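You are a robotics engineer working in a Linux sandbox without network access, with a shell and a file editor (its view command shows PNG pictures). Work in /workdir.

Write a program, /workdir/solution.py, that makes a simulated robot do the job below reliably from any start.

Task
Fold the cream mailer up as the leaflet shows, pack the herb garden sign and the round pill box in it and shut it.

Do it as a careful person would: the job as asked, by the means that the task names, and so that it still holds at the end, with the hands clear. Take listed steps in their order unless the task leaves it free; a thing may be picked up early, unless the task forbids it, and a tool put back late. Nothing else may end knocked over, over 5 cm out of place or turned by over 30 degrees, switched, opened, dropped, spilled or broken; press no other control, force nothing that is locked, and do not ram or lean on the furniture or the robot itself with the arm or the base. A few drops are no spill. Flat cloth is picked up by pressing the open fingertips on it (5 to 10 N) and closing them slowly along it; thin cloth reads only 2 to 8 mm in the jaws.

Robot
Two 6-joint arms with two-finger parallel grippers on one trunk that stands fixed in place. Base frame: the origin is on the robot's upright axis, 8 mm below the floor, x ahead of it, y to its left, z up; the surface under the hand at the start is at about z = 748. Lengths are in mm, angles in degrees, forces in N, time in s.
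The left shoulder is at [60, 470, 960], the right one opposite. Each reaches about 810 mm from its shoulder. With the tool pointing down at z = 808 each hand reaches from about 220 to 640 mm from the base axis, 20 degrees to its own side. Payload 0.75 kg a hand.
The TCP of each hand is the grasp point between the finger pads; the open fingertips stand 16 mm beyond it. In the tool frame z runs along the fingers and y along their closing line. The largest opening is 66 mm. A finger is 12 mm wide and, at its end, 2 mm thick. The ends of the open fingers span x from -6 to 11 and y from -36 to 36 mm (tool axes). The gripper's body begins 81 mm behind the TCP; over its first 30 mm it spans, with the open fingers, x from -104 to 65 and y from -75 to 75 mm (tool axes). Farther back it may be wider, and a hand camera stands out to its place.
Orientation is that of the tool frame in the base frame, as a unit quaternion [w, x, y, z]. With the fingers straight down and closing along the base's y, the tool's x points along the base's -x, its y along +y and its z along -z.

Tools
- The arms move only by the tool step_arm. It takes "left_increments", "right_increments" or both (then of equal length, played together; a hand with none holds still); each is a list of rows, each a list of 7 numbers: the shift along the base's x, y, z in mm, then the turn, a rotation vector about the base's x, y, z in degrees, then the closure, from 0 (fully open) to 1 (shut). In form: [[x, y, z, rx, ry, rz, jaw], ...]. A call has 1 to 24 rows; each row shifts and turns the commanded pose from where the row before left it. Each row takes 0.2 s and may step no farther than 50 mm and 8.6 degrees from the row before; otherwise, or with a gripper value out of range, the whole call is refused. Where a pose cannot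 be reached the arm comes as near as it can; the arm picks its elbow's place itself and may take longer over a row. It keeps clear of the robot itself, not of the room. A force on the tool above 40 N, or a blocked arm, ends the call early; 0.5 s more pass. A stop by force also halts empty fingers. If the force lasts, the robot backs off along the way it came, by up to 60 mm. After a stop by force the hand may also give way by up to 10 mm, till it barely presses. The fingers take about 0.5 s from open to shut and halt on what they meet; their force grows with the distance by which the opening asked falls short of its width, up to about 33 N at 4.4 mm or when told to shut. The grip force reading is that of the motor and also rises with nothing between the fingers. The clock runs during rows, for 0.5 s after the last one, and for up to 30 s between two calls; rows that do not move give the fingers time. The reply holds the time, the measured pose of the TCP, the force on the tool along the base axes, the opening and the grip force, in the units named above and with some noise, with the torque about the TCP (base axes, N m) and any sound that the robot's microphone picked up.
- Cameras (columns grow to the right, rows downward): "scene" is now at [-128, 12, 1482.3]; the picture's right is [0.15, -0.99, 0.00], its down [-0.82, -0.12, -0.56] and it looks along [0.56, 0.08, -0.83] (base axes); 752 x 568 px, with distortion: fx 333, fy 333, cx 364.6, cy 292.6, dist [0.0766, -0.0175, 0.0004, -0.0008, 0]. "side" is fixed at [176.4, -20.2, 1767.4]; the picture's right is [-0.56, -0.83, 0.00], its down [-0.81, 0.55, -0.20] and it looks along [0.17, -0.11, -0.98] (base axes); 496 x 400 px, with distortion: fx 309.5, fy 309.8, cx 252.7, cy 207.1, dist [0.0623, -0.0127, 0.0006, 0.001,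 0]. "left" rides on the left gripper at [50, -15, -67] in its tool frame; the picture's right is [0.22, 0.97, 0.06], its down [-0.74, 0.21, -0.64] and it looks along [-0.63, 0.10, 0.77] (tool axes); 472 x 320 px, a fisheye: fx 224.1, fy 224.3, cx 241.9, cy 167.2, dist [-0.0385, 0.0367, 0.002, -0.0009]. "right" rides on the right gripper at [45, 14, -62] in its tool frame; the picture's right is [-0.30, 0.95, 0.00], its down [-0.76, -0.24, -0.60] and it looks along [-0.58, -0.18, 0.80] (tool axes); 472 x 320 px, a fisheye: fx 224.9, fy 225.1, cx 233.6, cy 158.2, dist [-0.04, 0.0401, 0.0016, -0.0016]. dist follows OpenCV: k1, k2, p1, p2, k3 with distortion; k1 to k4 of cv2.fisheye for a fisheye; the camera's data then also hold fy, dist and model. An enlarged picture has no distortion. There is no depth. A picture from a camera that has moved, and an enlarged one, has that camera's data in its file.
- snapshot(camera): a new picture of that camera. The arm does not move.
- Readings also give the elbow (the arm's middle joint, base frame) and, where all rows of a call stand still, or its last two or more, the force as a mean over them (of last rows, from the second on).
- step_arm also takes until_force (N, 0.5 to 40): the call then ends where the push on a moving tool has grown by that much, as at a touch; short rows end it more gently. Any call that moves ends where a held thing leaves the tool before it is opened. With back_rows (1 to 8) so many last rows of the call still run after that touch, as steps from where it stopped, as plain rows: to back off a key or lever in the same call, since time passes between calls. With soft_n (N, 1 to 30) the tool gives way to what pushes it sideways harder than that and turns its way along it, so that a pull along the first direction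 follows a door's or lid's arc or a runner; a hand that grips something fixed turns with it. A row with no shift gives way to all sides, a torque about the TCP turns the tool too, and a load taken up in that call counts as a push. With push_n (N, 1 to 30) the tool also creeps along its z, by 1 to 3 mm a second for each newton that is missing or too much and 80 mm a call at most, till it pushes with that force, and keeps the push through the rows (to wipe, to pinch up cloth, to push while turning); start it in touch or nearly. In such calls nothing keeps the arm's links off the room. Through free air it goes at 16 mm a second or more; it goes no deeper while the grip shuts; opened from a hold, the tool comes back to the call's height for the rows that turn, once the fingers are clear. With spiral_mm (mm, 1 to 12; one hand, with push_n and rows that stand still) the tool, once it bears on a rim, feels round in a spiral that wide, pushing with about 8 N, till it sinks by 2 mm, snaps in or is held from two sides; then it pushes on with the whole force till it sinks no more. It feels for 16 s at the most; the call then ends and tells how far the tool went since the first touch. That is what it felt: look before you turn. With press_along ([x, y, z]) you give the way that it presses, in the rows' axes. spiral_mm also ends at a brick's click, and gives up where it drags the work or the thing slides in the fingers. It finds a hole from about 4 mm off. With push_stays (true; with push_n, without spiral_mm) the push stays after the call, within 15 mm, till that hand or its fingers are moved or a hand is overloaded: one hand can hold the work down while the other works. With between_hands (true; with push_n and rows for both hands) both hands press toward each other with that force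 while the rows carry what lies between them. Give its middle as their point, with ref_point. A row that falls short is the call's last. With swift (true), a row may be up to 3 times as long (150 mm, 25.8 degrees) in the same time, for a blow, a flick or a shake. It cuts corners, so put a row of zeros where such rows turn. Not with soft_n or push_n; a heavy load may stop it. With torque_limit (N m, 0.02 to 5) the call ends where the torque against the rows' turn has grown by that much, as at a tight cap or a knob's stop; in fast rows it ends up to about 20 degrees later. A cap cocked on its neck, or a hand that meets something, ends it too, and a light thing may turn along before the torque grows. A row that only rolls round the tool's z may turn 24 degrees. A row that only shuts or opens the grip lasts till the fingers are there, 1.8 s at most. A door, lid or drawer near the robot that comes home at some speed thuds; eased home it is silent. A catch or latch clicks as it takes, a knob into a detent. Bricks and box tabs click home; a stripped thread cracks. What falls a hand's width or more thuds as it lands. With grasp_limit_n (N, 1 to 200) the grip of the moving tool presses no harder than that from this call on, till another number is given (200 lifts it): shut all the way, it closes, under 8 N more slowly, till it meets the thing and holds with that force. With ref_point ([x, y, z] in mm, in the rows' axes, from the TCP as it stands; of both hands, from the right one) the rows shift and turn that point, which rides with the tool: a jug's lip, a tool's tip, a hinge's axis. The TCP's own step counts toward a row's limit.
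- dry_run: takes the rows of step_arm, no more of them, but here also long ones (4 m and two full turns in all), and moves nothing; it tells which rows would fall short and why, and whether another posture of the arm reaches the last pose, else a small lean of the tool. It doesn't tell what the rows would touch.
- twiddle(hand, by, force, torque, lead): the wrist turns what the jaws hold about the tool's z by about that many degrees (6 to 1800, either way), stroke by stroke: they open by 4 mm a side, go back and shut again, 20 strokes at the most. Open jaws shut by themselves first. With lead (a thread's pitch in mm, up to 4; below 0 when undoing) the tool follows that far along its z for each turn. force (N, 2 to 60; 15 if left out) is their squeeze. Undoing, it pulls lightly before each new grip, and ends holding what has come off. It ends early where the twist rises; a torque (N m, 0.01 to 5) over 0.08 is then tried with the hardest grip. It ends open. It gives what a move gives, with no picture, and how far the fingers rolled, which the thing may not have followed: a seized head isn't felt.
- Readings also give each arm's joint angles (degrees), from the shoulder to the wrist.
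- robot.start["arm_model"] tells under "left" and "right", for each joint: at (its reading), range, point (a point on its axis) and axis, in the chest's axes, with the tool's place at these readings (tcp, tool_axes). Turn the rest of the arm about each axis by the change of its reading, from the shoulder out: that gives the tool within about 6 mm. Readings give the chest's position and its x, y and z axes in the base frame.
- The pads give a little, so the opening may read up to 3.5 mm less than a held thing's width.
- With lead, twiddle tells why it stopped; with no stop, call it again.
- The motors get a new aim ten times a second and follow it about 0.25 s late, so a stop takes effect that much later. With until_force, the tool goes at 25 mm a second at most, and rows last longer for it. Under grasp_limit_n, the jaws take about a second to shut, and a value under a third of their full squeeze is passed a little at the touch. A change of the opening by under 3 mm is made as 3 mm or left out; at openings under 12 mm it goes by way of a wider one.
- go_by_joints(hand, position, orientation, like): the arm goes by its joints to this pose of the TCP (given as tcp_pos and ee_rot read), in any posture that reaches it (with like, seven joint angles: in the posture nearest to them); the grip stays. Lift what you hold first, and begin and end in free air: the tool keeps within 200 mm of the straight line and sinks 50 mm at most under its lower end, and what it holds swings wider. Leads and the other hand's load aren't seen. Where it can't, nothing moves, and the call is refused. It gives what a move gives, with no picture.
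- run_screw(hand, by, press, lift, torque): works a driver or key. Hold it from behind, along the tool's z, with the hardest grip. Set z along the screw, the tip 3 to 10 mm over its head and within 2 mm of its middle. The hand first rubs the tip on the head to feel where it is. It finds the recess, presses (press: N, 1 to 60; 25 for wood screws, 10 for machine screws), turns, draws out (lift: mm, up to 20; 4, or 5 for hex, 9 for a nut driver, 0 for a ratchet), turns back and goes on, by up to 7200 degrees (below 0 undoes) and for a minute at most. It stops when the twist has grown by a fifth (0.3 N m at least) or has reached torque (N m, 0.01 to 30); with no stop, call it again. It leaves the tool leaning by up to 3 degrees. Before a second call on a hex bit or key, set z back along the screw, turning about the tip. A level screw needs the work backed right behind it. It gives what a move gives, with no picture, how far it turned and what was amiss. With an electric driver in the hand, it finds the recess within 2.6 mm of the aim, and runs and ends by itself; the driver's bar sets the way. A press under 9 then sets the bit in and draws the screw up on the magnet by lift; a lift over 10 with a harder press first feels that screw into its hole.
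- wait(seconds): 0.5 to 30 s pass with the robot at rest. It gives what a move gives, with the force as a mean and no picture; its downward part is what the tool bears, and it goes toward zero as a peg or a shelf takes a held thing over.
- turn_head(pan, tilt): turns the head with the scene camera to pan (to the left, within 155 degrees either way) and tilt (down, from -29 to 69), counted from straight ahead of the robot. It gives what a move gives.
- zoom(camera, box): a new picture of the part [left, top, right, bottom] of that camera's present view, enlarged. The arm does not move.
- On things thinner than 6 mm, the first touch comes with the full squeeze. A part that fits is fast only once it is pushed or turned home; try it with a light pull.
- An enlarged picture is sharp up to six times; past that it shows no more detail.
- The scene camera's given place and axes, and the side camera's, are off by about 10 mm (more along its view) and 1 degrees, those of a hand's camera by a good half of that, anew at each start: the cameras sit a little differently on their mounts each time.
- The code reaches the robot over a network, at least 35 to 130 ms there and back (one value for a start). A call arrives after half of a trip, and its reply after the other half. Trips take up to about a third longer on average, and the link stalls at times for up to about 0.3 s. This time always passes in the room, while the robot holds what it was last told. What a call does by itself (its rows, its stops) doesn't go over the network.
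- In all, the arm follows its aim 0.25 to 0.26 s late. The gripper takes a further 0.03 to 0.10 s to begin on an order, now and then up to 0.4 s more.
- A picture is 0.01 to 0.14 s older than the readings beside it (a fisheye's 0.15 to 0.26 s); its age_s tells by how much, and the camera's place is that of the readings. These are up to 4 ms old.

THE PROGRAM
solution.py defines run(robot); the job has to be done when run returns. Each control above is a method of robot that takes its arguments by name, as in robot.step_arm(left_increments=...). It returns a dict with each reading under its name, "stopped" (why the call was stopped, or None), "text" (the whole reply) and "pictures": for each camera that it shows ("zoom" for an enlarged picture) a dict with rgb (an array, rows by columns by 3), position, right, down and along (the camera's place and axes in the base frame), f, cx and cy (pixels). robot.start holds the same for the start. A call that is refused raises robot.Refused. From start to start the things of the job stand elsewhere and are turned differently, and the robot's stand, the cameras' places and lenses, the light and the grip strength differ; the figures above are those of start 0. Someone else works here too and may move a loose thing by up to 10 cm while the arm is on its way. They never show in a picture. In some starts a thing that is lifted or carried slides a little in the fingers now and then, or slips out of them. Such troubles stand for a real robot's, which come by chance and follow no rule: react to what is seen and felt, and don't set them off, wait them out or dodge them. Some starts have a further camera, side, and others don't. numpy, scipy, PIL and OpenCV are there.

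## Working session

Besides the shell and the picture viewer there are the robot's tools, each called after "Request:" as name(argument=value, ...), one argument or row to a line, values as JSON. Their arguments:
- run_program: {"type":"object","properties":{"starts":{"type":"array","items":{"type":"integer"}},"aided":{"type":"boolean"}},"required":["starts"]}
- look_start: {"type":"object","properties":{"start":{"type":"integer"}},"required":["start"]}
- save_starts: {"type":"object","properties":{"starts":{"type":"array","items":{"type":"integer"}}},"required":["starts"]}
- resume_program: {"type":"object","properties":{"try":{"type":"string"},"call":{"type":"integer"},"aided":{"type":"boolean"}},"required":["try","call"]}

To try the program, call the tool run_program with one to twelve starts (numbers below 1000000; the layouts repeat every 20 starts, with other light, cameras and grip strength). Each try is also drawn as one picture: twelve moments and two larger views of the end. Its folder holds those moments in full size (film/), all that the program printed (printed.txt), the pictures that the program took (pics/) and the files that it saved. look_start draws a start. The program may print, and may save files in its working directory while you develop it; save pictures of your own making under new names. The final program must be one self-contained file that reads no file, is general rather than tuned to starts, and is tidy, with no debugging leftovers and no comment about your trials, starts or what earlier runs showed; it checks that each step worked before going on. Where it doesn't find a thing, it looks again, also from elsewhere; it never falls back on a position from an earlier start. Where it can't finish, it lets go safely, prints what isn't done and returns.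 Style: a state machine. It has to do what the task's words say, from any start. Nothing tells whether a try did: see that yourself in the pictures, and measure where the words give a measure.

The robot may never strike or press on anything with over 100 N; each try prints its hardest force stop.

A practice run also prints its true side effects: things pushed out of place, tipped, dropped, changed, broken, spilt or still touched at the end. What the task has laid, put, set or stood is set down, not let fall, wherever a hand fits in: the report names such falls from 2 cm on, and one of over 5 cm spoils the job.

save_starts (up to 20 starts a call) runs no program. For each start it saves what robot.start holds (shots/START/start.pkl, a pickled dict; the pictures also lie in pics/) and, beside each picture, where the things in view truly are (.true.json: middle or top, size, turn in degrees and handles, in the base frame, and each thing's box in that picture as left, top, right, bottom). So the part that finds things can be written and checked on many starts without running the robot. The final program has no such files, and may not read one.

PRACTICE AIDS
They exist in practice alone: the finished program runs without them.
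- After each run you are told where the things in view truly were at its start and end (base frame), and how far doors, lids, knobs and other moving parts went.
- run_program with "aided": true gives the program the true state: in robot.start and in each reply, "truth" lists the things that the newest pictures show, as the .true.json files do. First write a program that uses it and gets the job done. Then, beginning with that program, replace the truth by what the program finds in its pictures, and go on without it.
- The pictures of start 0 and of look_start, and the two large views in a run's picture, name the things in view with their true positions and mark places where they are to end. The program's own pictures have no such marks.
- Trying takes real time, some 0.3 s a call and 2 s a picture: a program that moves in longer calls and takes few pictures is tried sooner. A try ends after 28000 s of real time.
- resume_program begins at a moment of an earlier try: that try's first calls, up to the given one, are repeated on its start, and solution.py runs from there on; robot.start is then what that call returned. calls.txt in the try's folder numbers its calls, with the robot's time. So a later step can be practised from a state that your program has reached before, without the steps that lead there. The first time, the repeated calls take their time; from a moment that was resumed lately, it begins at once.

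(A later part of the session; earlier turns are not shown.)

View /workdir/tmp/m.png

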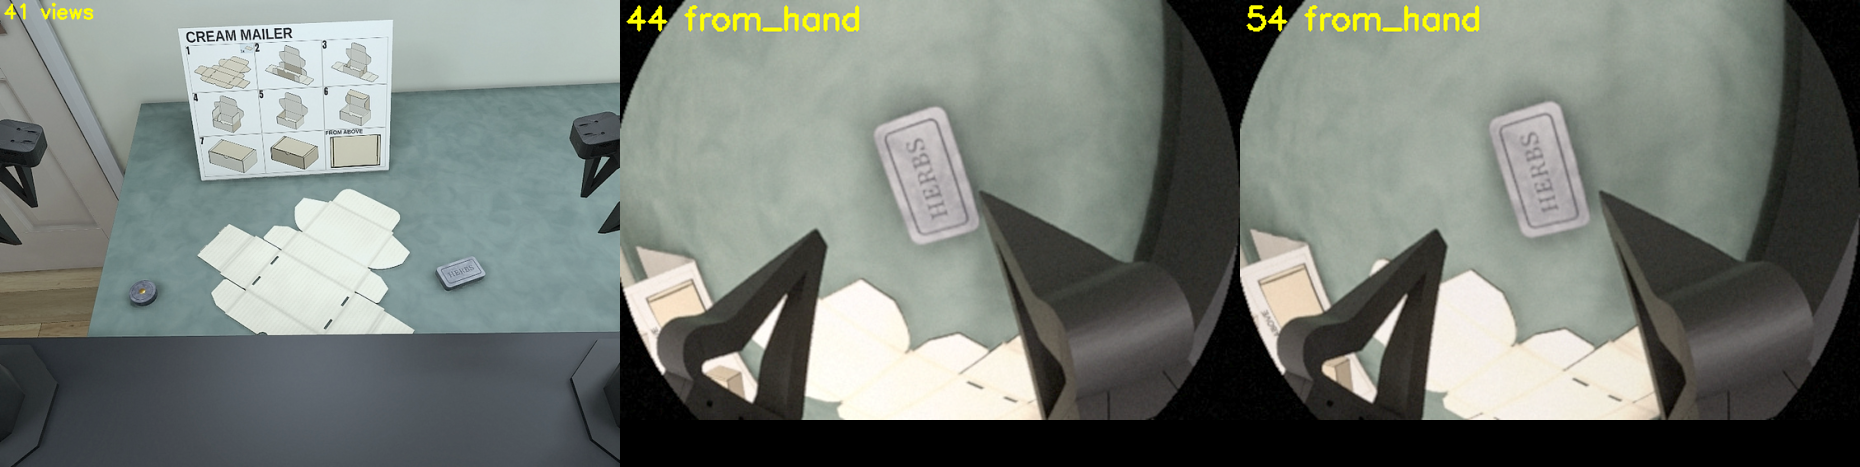

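```bash
cd /workdir && wc -l src/*.py && cat src/things.py
```

```text
  108 src/arm.py
  125 src/carry.py
  111 src/core.py
   83 src/dev.py
  456 src/fold.py
   66 src/geom.py
  417 src/job.py
   22 src/main.py
  162 src/model.py
  123 src/rig.py
   99 src/survey.py
   97 src/things.py
  198 src/vision.py
 2067 total


# ----------------------------------------------------------------------------
# The table and the things to be packed.
# ----------------------------------------------------------------------------

CELL = 4
ITEM_HEIGHT = 16.5


def level_grid(low, high, z):
    x, y = np.mgrid[low[0]:high[0]:CELL, low[1]:high[1]:CELL]
    return np.dstack([x, y, np.full(x.shape, float(z))])


def hull(points):
    return cv2.convexHull(np.float32(points[:, :2]))


def depth_in(polygon, point):
    """How far a point lies inside a polygon; negative outside."""
    return cv2.pointPolygonTest(polygon, (float(point[0]), float(point[1])), True)


class Item:
    """A flat lilac-grey thing whose outline is a rectangle with round corners."""

    def __init__(self, name, length, width, corner):
        self.name, self.length, self.width, self.is_round = name, length, width, length == width
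        self.origin, self.yaw, self.size = None, 0.0, 1.0
        self.on_its_way = self.packed = False
        outline = [((length / 2 - corner) * np.sign(cosd(a)) + corner * cosd(a), (width / 2 - corner) * np.sign(sind(a)) + corner * sind(a))
                   for a in (np.arange(6, 360, 12) if self.is_round else (1, 89, 91, 179, 181, 269, 271, 359))]
        self.rim, self.normals = np.split(edge_samples(np.array(outline), 7.0) * (1, 1, 0, 1, 1, 0), 2, 1)

    def outline(self):
        return self.origin + self.size * self.rim @ turn(EZ, -self.yaw)

    def silhouette(self, eye, origin, yaw, size=1.0):
        points, normals = origin + size * self.rim @ turn(EZ, -yaw), self.normals @ turn(EZ, -yaw)
        return points + EZ * ITEM_HEIGHT * (((points - eye) * normals).sum(-1, keepdims=True) > 0), normals

    def find(self, picture, places, enough):
        """Look for the item at these places; `enough` is the share of its outline that has to show."""
        lilac = (0.25 * picture.red + 0.75 * picture.blue - picture.green) / 0.1
        places = places[picture.shows(picture.project(places))]
        if len(places) < 2:
            return False
        scale = picture.scale(places.mean(0))
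        soft = blur(lilac, 1.5 * scale)
        ring = np.array([(cosd(a), sind(a), 0) for a in range(0, 360, 45)])
        within, around = (picture.sample(soft, picture.project(places[:, None] + EZ * ITEM_HEIGHT / 2 + ring * r)) for r in (15, 50))
        places = places[np.argsort(np.median(around, 1) - np.percentile(within, 25, axis=1))[:600]]

        def score(yaw):
            points, normals = self.silhouette(picture.p, places[:, None], yaw)
            inner, outer = (picture.sample(soft, picture.project(points + normals * d)) for d in (-5, 5))
            return np.tanh(inner - outer).mean(1)

        yaws = [0] if self.is_round else np.arange(0, 180, 7.5)
        scores = np.array([score(yaw) for yaw in yaws])
        i, j = np.unravel_index(np.argmax(scores), scores.shape)
        self.debug = round(float(scores[i, j]), 2)
        if scores[i, j] < enough:
            return False

        def changed(x):
            return places[j] + (x[0], x[1], 0), yaws[i] + x[2], 1 + x[3] / 100

        points, normals = self.silhouette(picture.p, places[j], yaws[i])
        x, _, _ = picture.fit([3 * blur(lilac, 1.2)] * 2, np.zeros(len(points), bool),
                              lambda x: picture.project(self.silhouette(picture.p, *changed(x))[0] * (1, 1, 0) + points * EZ),
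                              picture.project(points + normals) - picture.project(points),
                              (5, 5, 0.01 if self.is_round else 5, 6), np.maximum(2, vec(6, 4, 2) * picture.scale(places[j])))
        self.origin, self.yaw, self.size = changed(x)
        return True


class Table:
    """The top's outline, and what stands on it behind the mailer."""

    def __init__(self, picture, mailer):
        grid = level_grid((200, -560), (860, 560), mailer.origin[2])
        green, light = (picture.sample(blur(layer, 1), picture.project(grid)) for layer in (picture.green - picture.red, picture.red))
        bare = green > np.percentile(green, 75) - 0.1
        bare = cv2.morphologyEx(np.uint8(bare & (light < np.median(light[bare]) + 0.3)), cv2.MORPH_OPEN, disc(5))
        parts, _ = ndimage.label(bare | cv2.dilate(np.uint8(panel_at(mailer.to_own(grid)) >= 0), disc(7)))
        self.top = hull(grid[(bare > 0) & (parts == 1 + np.argmax(np.bincount(parts.ravel())[1:]))])
        card, taken = hull(np.vstack(mailer.corners())), cv2.morphologyEx(1 - bare, cv2.MORPH_OPEN, disc(7)) > 0
        self.obstacles = np.array([(9999, 0, 0)] + [point for point in grid[taken & (grid[..., 0] > 500)]
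                                                    if depth_in(self.top, point) > 12 and depth_in(card, point) < -25])

    def leave_out(self, item):
        self.obstacles = self.obstacles[[depth_in(hull(item.outline()), point) < -25 for point in self.obstacles]]

    def clearance(self, points):
        return np.linalg.norm(self.obstacles[:, None, :2] - points[:, :2], axis=-1).min()
```

```bash
cd /workdir && cat src/job.py src/main.py src/carry.py
```

```text
# ----------------------------------------------------------------------------
# The job. Each state looks, does what is left of its step, checks it and names
# the next state; after a trouble the hands let go and the state begins anew.
# ----------------------------------------------------------------------------

# Where the hands pass low over the table, in the mailer's frame.
ROOM_FOR_LID = np.array([(200, -250, 0), (262, -250, 0), (262, -70, 0), (150, -125, 0)])
ROOM_FOR_WALLS = np.array([(x, s * y, 0) for x, y in ((-150, 100), (-120, 225), (-38, 335), (12, 335), (110, 185), (135, 130))
                           for s in (1, -1)])
# The right fingertips' place over the table, and the hand's lean, for looking round with the hands' cameras.
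LOOKOUTS = (((330, -330, 170), (180, 22, 0)), ((330, -300, 170), (0, 12, 170)), ((400, -180, 170), (90, 5, 90)))


def side_panels(hand):
    return ["%s %s" % (hand.name, panel) for panel in ("outer", "top", "inner")]


class Job:
    def __init__(self, rig):
        self.rig, self.mailer = rig, Mailer(WORK_PLACE)
        self.hands = self.left, self.right = [Hand(rig, self.mailer, name) for name in HANDS]
        self.items = [Item("herb garden sign", 79, 46, 6), Item("round pill box", 51, 51, 25.5)]
        self.eyes = self.table = None
        self.creased, self.locked = set(), set()

    # Looking

    def look(self, *changed):
        """Find the mailer again, and how far these creases are folded now."""
        mailer = self.mailer
        origin, yaw, angles = mailer.origin, mailer.yaw, dict(mailer.angles)
        for span, enough in ((20, 0.4), (140, 0.3)):
            seen = np.vstack(mailer.corners() + [mailer.to_room([(130, 0, 210), (0, -160, 100), (0, 160, 100)])])
            share = track(self.eyes.view(seen, span), mailer, changed, span)
            self.rig.compare(changed, share)
            if share > enough:
                return [mailer.angles[name] for name in changed]
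            mailer.origin, mailer.yaw = origin, yaw
            mailer.angles.update(angles)
        raise Trouble("the mailer is not seen well")

    def check(self, crease, least, *others):
        if self.look(crease, *others)[0] < least:
            raise Trouble("the crease of the %s panel stands at only %.0f degrees" % (crease, self.mailer.angles[crease]))

    def repeat(self, move, crease, least):
        """A fingertip may slip off the edge that it lifts, so it gets several goes."""
        for _ in range(3):
            if self.look(crease)[0] >= least:
                return
            move(*self.hands)
        self.check(crease, least)

    def both_to(self, point, way):
        table = EZ * self.mailer.origin[2]
        self.rig.move({hand.name: [hand.about(table).at(point, lean(*way), OPEN)] * 2 for hand in self.hands}, 40)

    def views(self):
        """Pictures of the table: the head's, and then, as long as more are wanted, the hands'."""
        self.both_to((290, -400, 240), (90, 10, 90))
        self.eyes = self.eyes or Eyes(self.rig)
        yield self.eyes.view(WORK_AREA)
        for lookout in LOOKOUTS:
            self.hands_home()
            self.both_to(*lookout)
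            yield from [self.eyes.from_hand(hand.arm) for hand in self.hands]

    def spots(self, item, picture, places):
        """Find an item in a picture; where only a part of it shows, a hand takes a closer look."""
        known = item.origin
        if item.find(picture, places, 0.75):
            return True
        if not item.find(picture, places, 0.54) or depth_in(self.table.top, item.origin) < -60:
            return False
        if known is not None and np.linalg.norm(item.origin - known) < 12:
            return True
        hand = self.hand_for(item)
        self.hands_home()
        return look_closer(self.eyes, hand, item, best_grasp(hand, item, self.table), [130, 90])

    def find_items(self):
        missing = [item for item in self.items if not item.packed]
        if not missing:
            return
        places = level_grid((170, -540), (660, 540), self.mailer.origin[2]).reshape(-1, 3)
        for picture in self.views():
            self.table = self.table or Table(picture, self.mailer)
            for item in list(missing):
                if self.spots(item, picture, places):
                    self.table.leave_out(item)
                    missing.remove(item)
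                    places = places[np.linalg.norm(places - item.origin, axis=1) > 40]
                else:
                    item.origin = None
            if not missing:
                break
        self.hands_home()
        if missing:
            raise Trouble("the %s is not to be seen" % missing[0].name)

    # Moving

    def hands_home(self):
        self.rig.move({hand.name: hand.way_home(100) for hand in self.hands}, 40)

    def free(self, hand):
        """Let go of the card, or put a held item back where it lay, and draw the hand back."""
        hand.arm.aim = hand.arm.pose
        if hand.load and holds(hand, hand.load[0]):
            hand.home(100)
            set_aside(hand, *hand.load)
        release(hand, 20)
        hand.home(max(100, hand.tip()[2] + 50))
        for _ in range(3):
            hand.go(*hand.way_home(), free=True)

    def let_go(self):
        busy = sorted(self.hands, key=lambda hand: np.linalg.norm(hand.arm.push))
        for hand in busy * 3:
            if hand in busy:
                with suppress(Trouble):
                    self.free(hand)
                    busy.remove(hand)

    def hand_for(self, item):
        return self.left if item.origin[1] > -10 else self.right

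    def way_to(self, x, y, yaw):
        """Places for the mailer from here to there, each drawn back as far as it has to be from the leaflet."""
        mailer, way = self.mailer, []
        outline = mailer.to_own(np.vstack(mailer.corners()))
        if mailer.angles["back"] < 30:
            outline = np.vstack([outline, (273, 0, 0)])
        for x, y, yaw in np.linspace((*mailer.origin[:2], mailer.yaw), (x, y, yaw), 9):
            place = Mailer((x, y, mailer.origin[2]), yaw)
            while way and place.origin[0] > x - 80 and self.table.clearance(place.to_room(outline)) < 18:
                place.origin[0] -= 4
            way.append((place.origin, yaw))
        return way

    def wall_place(self):
        """Where the walls are folded: far enough out for a fingertip to stand on the table before the front wall."""
        x = next((x for x in range(392, 412, 4) if min(depth_in(self.table.top, (x - 135, y)) for y in (-15, 30)) > 0), 412)
        return x, -30, 0

    def clear_away(self, areas):
        """Set the items aside that lie in these areas. Tells whether there was one."""
        def room_at(point):
            return -max(depth_in(area, point) for area in areas)

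        in_the_way = [item for item in self.items if not item.packed and min(map(room_at, item.outline())) < 8]
        for item in in_the_way:
            hand = self.hand_for(item)
            R = take(self.eyes, hand, item, self.table)
            outline = (item.outline() - item.origin)[::3]
            other, = (thing.origin for thing in self.items if thing is not item)

            def cost(spot):
                room = min(min(room_at(spot + corner), depth_in(self.table.top, spot + corner)) for corner in outline)
                room = min(room, np.linalg.norm(spot - other) - 90, self.table.clearance(spot[None]) - 70)
                return 20 * (max(0, 25 - room) + awkwardness(hand, spot, R, self.table)) + np.linalg.norm(spot - item.origin)

            spots = [vec(x, y * SIDE[hand.name], self.mailer.origin[2]) for x in range(280, 560, 15) for y in range(200, 480, 15)]
            spot = min(spots, key=cost)
            self.rig.note('aside', spot, cost(spot))
            set_aside(hand, item, R, spot)
            hand.home(100)
        return bool(in_the_way)

    def bring_to(self, goal, room=(), slack=1):
        """Slide the mailer to a place, with the items out of its way and out of the room that the hands need."""
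        mailer = self.mailer
        for _ in range(6):
            self.find_items()
            self.look()
            way, (x, y, _) = self.way_to(*goal), self.wall_place()
            card = mailer.to_own(np.vstack(mailer.corners()))
            areas = [Mailer(*place).to_room(card[card[:, 2] < 25]) for place in way]
            if len(self.locked) < 2:
                areas += [ROOM_FOR_WALLS + (x, y, 0)] + [Mailer(*way[-1]).to_room(area) for area in room]
            if self.clear_away([hull(area) for area in areas]):
                continue
            if np.linalg.norm(way[-1][0] - mailer.origin) < 12 * slack and abs(way[-1][1] - mailer.yaw) < 4 * slack:
                return
            if self.locked:
                haul(self.right, way)
            else:
                slide(self.hands, way, self.table)
        raise Trouble("the mailer does not slide to its place")

    def make_room(self):
        """See that the mailer is still about at its place, and that no item has come to lie in the hands' way."""
        self.bring_to(self.wall_place(), slack=2)

    # States

    def survey(self):
        mailer = self.mailer
        for picture in self.views():
            mailer.origin, mailer.yaw = WORK_PLACE, 0.0
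            search_mailer(picture, mailer, 240, 180, 12)
            search_mailer(picture, mailer, 16, 6, 4)
            if fit_mailer(picture, mailer) > 0.3:
                break
        else:
            raise Trouble("the flat mailer is not to be seen")
        self.hands_home()
        picture = self.eyes.view(np.vstack(mailer.corners()), 30)
        track(picture, mailer, (), 40)
        fit_camera(picture, mailer)
        self.eyes.scene.p, self.eyes.scene.R = picture.p, picture.R
        calibrate(self.rig, self.eyes, mailer)
        self.hands_home()
        corners = np.vstack(mailer.corners())
        self.look()
        if abs(np.vstack(mailer.corners()) - corners).max() > 4:
            raise Trouble("the mailer was moved while the arms were calibrated on it")
        return self.back_wall

    def back_wall(self):
        left, right = self.hands
        self.look("back")
        self.bring_to((355, -20, -15), [ROOM_FOR_LID])
        if self.look("back")[0] < 25:
            hold_for_lid(left)
            self.repeat(start_back_wall, "back", 6)
            raise_back_wall(left, right)
            self.check("back", 25)
        set_back_wall(left, right)
        left.home()
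        self.check("back", 62)
        return self.front_wall

    def front_wall(self):
        left, right = self.hands
        self.look("front")
        self.bring_to(self.wall_place())
        if self.look("front")[0] < 7:
            hold_for_front(left)
            self.repeat(start_front_wall, "front", 7)
        raise_front_wall(left, right)
        left.home()
        self.check("front", 62)
        return self.ears

    def ears(self):
        self.make_room()
        for hand, holder in (self.hands[::-1], self.hands):
            ears = ["%s %s ear" % (hand.name, wall) for wall in ("back", "front")]
            if min(self.look(*ears)) > 78:
                continue
            holder.press(0, -118, lean(90, 40, 90))
            self.look()
            for wall, ear in zip(("back", "front"), ears):
                if self.mailer.angles[ear] < 78:
                    fold_ear(hand, wall)
                    self.check(ear, 78)
            self.hands_home()
        return self.right_side

    def is_rolled(self, hand):
        """A side wall stands upright by itself only when its tabs are in their slots."""
        outer, top, inner = side_panels(hand)
        if self.look(outer, top, inner)[0] < 82:
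            return False
        self.mailer.angles.update({outer: 90, top: 80, inner: 100, hand.name + " front ear": 90, hand.name + " back ear": 90})
        return True

    def crease_side(self, hand, holder):
        outer, top, inner = side_panels(hand)
        angles = self.mailer.angles
        if angles[outer] < 25:
            if angles[inner] + angles[top] + 2 * angles[outer] < 10:
                start_side(hand, holder)
                self.look(outer, inner)
                if angles[inner] + angles[top] + 2 * angles[outer] < 10:
                    raise Trouble("the %s side flap still lies flat" % hand.name)
            raise_side(hand)
            self.check(outer, 25, inner)
        crease_top(hand)
        self.check(outer, 15, top)
        if angles[top] + angles[inner] < 42:
            raise Trouble("the crease on top of the %s side wall has not given" % hand.name)
        self.creased.add(hand.name)

    def stand_walls_up(self, holder):
        """Pull the front and back walls upright by pressing on their ears, as hard as it takes."""
        self.look("front", "back")
        press_ears(holder)
        roll = 0.0
        for force in (16, 20, 24):
            front, back = self.look("front", "back")
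            if min(front, back) > 87:
                break
            roll = np.clip(roll + front - back, -10, 10)
            holder.go(*[on_ears(holder, 92, force, roll=roll)] * 2)
            self.rig.note('ears', force, roll, holder.tip(), holder.arm.force)

    def side_wall(self, hand, holder):
        """Till one side is locked, the other hand has to keep the front and back walls upright."""
        rolled = hand.name in self.creased and self.is_rolled(hand)
        self.make_room()
        if self.locked:
            holder.go(holder.at((-30, -150, 120), ACROSS))
            press_ridge(holder)
        if hand.name not in self.creased:
            if not self.locked:
                hold_floor(holder)
            self.look(*side_panels(hand)[::2])
            self.crease_side(hand, holder)
            if not self.locked:
                leave_box(holder)
        if not self.locked:
            self.stand_walls_up(holder)
        if min(self.look("front", "back")) < 82:
            raise Trouble("the front and back walls do not stand upright")
        del self.rig.heard[:]
        if rolled:
            hand.go(hand.at((-30, -150, 120), ACROSS))
        else:
            roll_side(hand)
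        if "click" not in self.rig.heard:
            press_ridge(hand, 25)
        self.rig.note(self.rig.heard)
        leave_box(hand)
        if self.locked:
            leave_box(holder)
        else:
            holder.go(holder.here(), holder.here((0, -20, 40)))
            holder.home()
        if not self.is_rolled(hand) or "click" not in self.rig.heard:
            raise Trouble("the %s side wall's tabs have not clicked home" % hand.name)
        self.locked.add(hand.name)

    def right_side(self):
        self.side_wall(self.right, self.left)
        return self.left_side

    def left_side(self):
        self.side_wall(self.left, self.right)
        return self.pack

    def pack(self):
        for item in self.items:
            if item.on_its_way and not item.packed:
                self.look()
                enter_box(self.right, 0, OPEN)
                item.packed = lies_in_box(self.eyes, self.right, item)
                leave_box(self.right)
        self.make_room()
        for item in self.items:
            if item.packed:
                continue
            hand = self.hand_for(item)
            take(self.eyes, hand, item, self.table)
            item.on_its_way = True
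            hand.home(100)
            self.look()
            others = [(hand.mirror @ self.mailer.to_own(other.origin))[1] for other in self.items if other.packed]
            y = 31 if others and others[0] < 0 else -31
            put_in_box(self.eyes, hand, item, y, CARD + ITEM_HEIGHT * any(abs(other - y) < 42 for other in others))
            item.packed = lies_in_box(self.eyes, hand, item)
            leave_box(hand)
            if not item.packed:
                raise Trouble("the %s is not seen in the box" % item.name)
        return self.flaps

    def flaps(self):
        self.make_room()
        if self.look("tuck")[0] < 50:
            hold_front(self.left, -22, 45)
            self.look()
            fold_tuck(self.right)
            leave_front(self.left)
            self.check("tuck", 50)
        for hand, holder in (self.hands[::-1], self.hands):
            if self.look(hand.name + " wing")[0] < 84:
                hold_front(holder, 40, 32)
                self.look()
                fold_wing(hand)
                leave_front(holder)
                self.check(hand.name + " wing", 84)
        return self.shut

    def is_shut(self):
        """Look at the box from both sides. If it is not shut, see how its lid stands."""
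        self.mailer.angles.update({"lid": 90, "tuck": 90})
        track(self.eyes.view(np.vstack(self.mailer.corners()), 100), self.mailer, (), 100)
        self.rig.move({hand.name: [hand.at((-10, -165, 120), lean(90, 20, 90), OPEN)] * 2 for hand in self.hands})
        pictures = [self.eyes.from_hand(hand.arm) for hand in self.hands]
        self.hands_home()
        shut = [shows_shut(picture, self.mailer) for picture in pictures]
        self.rig.note('shut', [picture.debug for picture in pictures])
        if any(shut):
            return True
        self.mailer.angles["tuck"] = 60
        search_crease(pictures, self.mailer, "lid")
        return False

    def shut(self):
        angles = self.mailer.angles
        self.hands_home()
        self.look(*(("lid", "tuck") if angles["lid"] < 35 else ()))
        if angles["lid"] < 66:
            hold_side(self.left)
            self.look()
            lid = bend_tuck(self.right)
            if lid < 36 and (self.look("lid", "tuck")[0] < lid - 10 or angles["tuck"] < 68):
                raise Trouble("the lid and its tuck flap do not follow the fingers")
            tuck_in(self.right, lid)
            self.left.go(self.left.here(), self.left.here((0, -20, 20)), *self.left.way_home()[2:])
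        pressed = press_lid(self.right)
        if not self.is_shut() or not pressed:
            raise Trouble("the lid is not shut")
        return None


STEPS = {"survey": "find the flat mailer", "back_wall": "fold the back wall up", "front_wall": "fold the front wall up",
         "ears": "fold the four ears in", "right_side": "roll the right side wall", "left_side": "roll the left side wall",
         "pack": "pack the sign and the pill box", "flaps": "fold the lid's wings and tuck flap", "shut": "shut the lid"}
TRIES_PER_STATE = 5


def run(robot):
    job = Job(Rig(robot))
    state, troubles = job.survey, 0
    while state and troubles < TRIES_PER_STATE:
        try:
            state, troubles = state(), 0
        except Trouble as trouble:
            print("Could not %s: %s." % (STEPS[state.__name__], trouble))
            job.let_go()
            troubles += 1
    if state:
        print("Not done: %s." % "; ".join(list(STEPS.values())[list(STEPS).index(state.__name__):]))
    else:
        print("The mailer is folded, packed and shut.")


# ----------------------------------------------------------------------------
# Carrying the items.
# ----------------------------------------------------------------------------

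HAND_CORNERS = np.array([(x, s * y, z) for x, y, z in ((-21, 76, -78), (30, 76, -78), (-120, 22, -93), (-120, 22, -140), (72, 32, -56))
                         for s in (1, -1)], float)
SLAB_EDGE, SLAB_TOP = 165, 833
GRIP_HEIGHT = 5.0


def awkwardness(hand, point, R, table):
    """By how much a grasp comes too near the arm's limits, the robot's slab, the box or the leaflet."""
    p, R, *_ = hand.about(point).at(EZ * GRIP_HEIGHT, R)
    q, reach = arm_joints(hand.name, p, R)
    corners, card = p + HAND_CORNERS @ R.T, np.vstack(hand.mailer.corners())
    standing = card[card[:, 2] > hand.mailer.origin[2] + 50]
    excess = [reach - 565, 22 - q[4], abs(q[3]) - 100, abs(wrap(SIDE[hand.name] * q[5] - 60) + 60) - 160,
              30 - table.clearance(corners), 20 + np.minimum(SLAB_EDGE - corners[:, 0], SLAB_TOP - corners[:, 2]).max()]
    if len(standing):
        excess.append(25 + max(depth_in(hull(standing), corner) for corner in corners))
    return np.maximum(excess, 0).sum()


def best_grasp(hand, item, table):
    """The jaws close across the item; the hand leans as it has to in the box, if it can."""
    first, step = (0, 20) if item.is_round else (wrap(-SIDE[hand.name] * item.yaw, 180), 180)
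    ways = [(yaw + 180, tilt, yaw) for yaw in np.arange(first - 180, 260, step) if yaw > -70 for tilt in (16, 6, -5)]
    return lean(*min(ways, key=lambda way: awkwardness(hand, item.origin, lean(*way), table) + (16 - way[1]) / 3 + abs(way[2] - 110) / 100))


def find_from_hand(eyes, hand, item, middle, span, enough=0.72):
    found = item.find(eyes.from_hand(hand.arm), level_grid(middle - span, middle + span, middle[2]).reshape(-1, 3), enough)
    hand.rig.note(item.name, found, item.debug, item.origin, item.yaw, item.size)
    return found


def holds(hand, item):
    return abs(hand.arm.width - item.width) < 12


def check_hold(hand, item):
    hand.rig.note('hold', hand.arm.width, item.width * item.size)
    if not holds(hand, item):
        raise Trouble("the %s is not in the fingers" % item.name)


def look_closer(eyes, hand, item, R, heights):
    spot = hand.about(item.origin)
    spot.go(*[spot.at(EZ * z, R, OPEN) for z in heights + heights[-1:]], free=True)
    return find_from_hand(eyes, hand, item, item.origin, 130)


def take(eyes, hand, item, table):
    """Come down on the item by stages, looking at it before each."""
    R, heights = best_grasp(hand, item, table), [130, 65]
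    for _ in range(8):
        origin, yaw = item.origin, item.yaw
        if not look_closer(eyes, hand, item, R, heights):
            raise Trouble("the %s is not where it was seen" % item.name)
        off, twist = np.linalg.norm(item.origin - origin), wrap(item.yaw - yaw, 180)
        if off > 15 or abs(twist) > 10:
            hand.home()
            R, heights = best_grasp(hand, item, table), [130, 65]
            continue
        R = turn(EZ, -SIDE[hand.name] * twist) @ R
        if heights[-1] < 40 and off < 4:
            break
        heights = [45, 30]
    else:
        raise Trouble("the %s does not stay in its place" % item.name)
    spot = hand.about(item.origin)
    spot.go(spot.at(EZ * 23, R, OPEN), spot.at(EZ * GRIP_HEIGHT, R, OPEN), speed=6)
    hand.rig.note('down', spot.tip())
    if spot.tip()[2] > GRIP_HEIGHT + 6:
        raise Trouble("a finger came down on the %s" % item.name)
    spot.go(spot.here(gap=0), spot.here(gap=0), grasp_limit_n=16)
    check_hold(hand, item)
    hand.load = item, R, item.origin
    spot.go(spot.here(EZ * 25), speed=10)
    check_hold(hand, item)
    return R


def release(hand, by=10):
    gap, hand.load = min(OPEN, hand.arm.width + by), None
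    hand.go(hand.here(gap=gap), hand.here(gap=gap), grasp_limit_n=200)


def set_aside(hand, item, R, point):
    spot = hand.about(point)
    spot.go(spot.at(EZ * (GRIP_HEIGHT + 25), R), speed=20)
    check_hold(hand, item)
    spot.go(spot.at(EZ * GRIP_HEIGHT, R), speed=6)
    release(hand)
    item.origin = point


def enter_box(hand, y, gap=0.0):
    hand.go(hand.at((-30, -150, 125), ACROSS, gap), hand.at((-3, y, 95), ACROSS, gap), free=True)


def put_in_box(eyes, hand, item, y, floor):
    """Set the held item down in the box, allowing for how it has slid in the fingers."""
    mailer, R = hand.mailer, turn(EX, y / 5) @ ACROSS
    enter_box(hand, y)
    check_hold(hand, item)
    held, x = mailer.to_room(hand.mirror @ hand.tip() - EZ * GRIP_HEIGHT), 0.0
    if find_from_hand(eyes, hand, item, held, 24, 0.5):
        slid, play = (item.origin - held) @ mailer.axes[:, 0], 45 - item.length * item.size / 2
        x = np.clip(np.clip(slid, -play, play) - slid, -10, 10)
    hand.go(hand.at((x, y * 0.75, 70), R), hand.at((x, y, floor + GRIP_HEIGHT + 2), R), speed=10)
    hand.rig.peek('placed')
    release(hand)
    gap = OPEN * (1 - hand.arm.jaw)
    hand.go(hand.at((0, y * 0.75, 70), R, gap), hand.at((-5, y / 2, 95), ACROSS, OPEN), hand.at((-5, y / 2, 95), ACROSS, OPEN), speed=15)


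def lies_in_box(eyes, hand, item):
    """Look into the box from above."""
    mailer = hand.mailer
    if not find_from_hand(eyes, hand, item, mailer.origin + EZ * CARD, 70, 0.6):
        return False
    return (abs(mailer.to_own(item.outline())[:, :2]) < (59, 88)).all()
```

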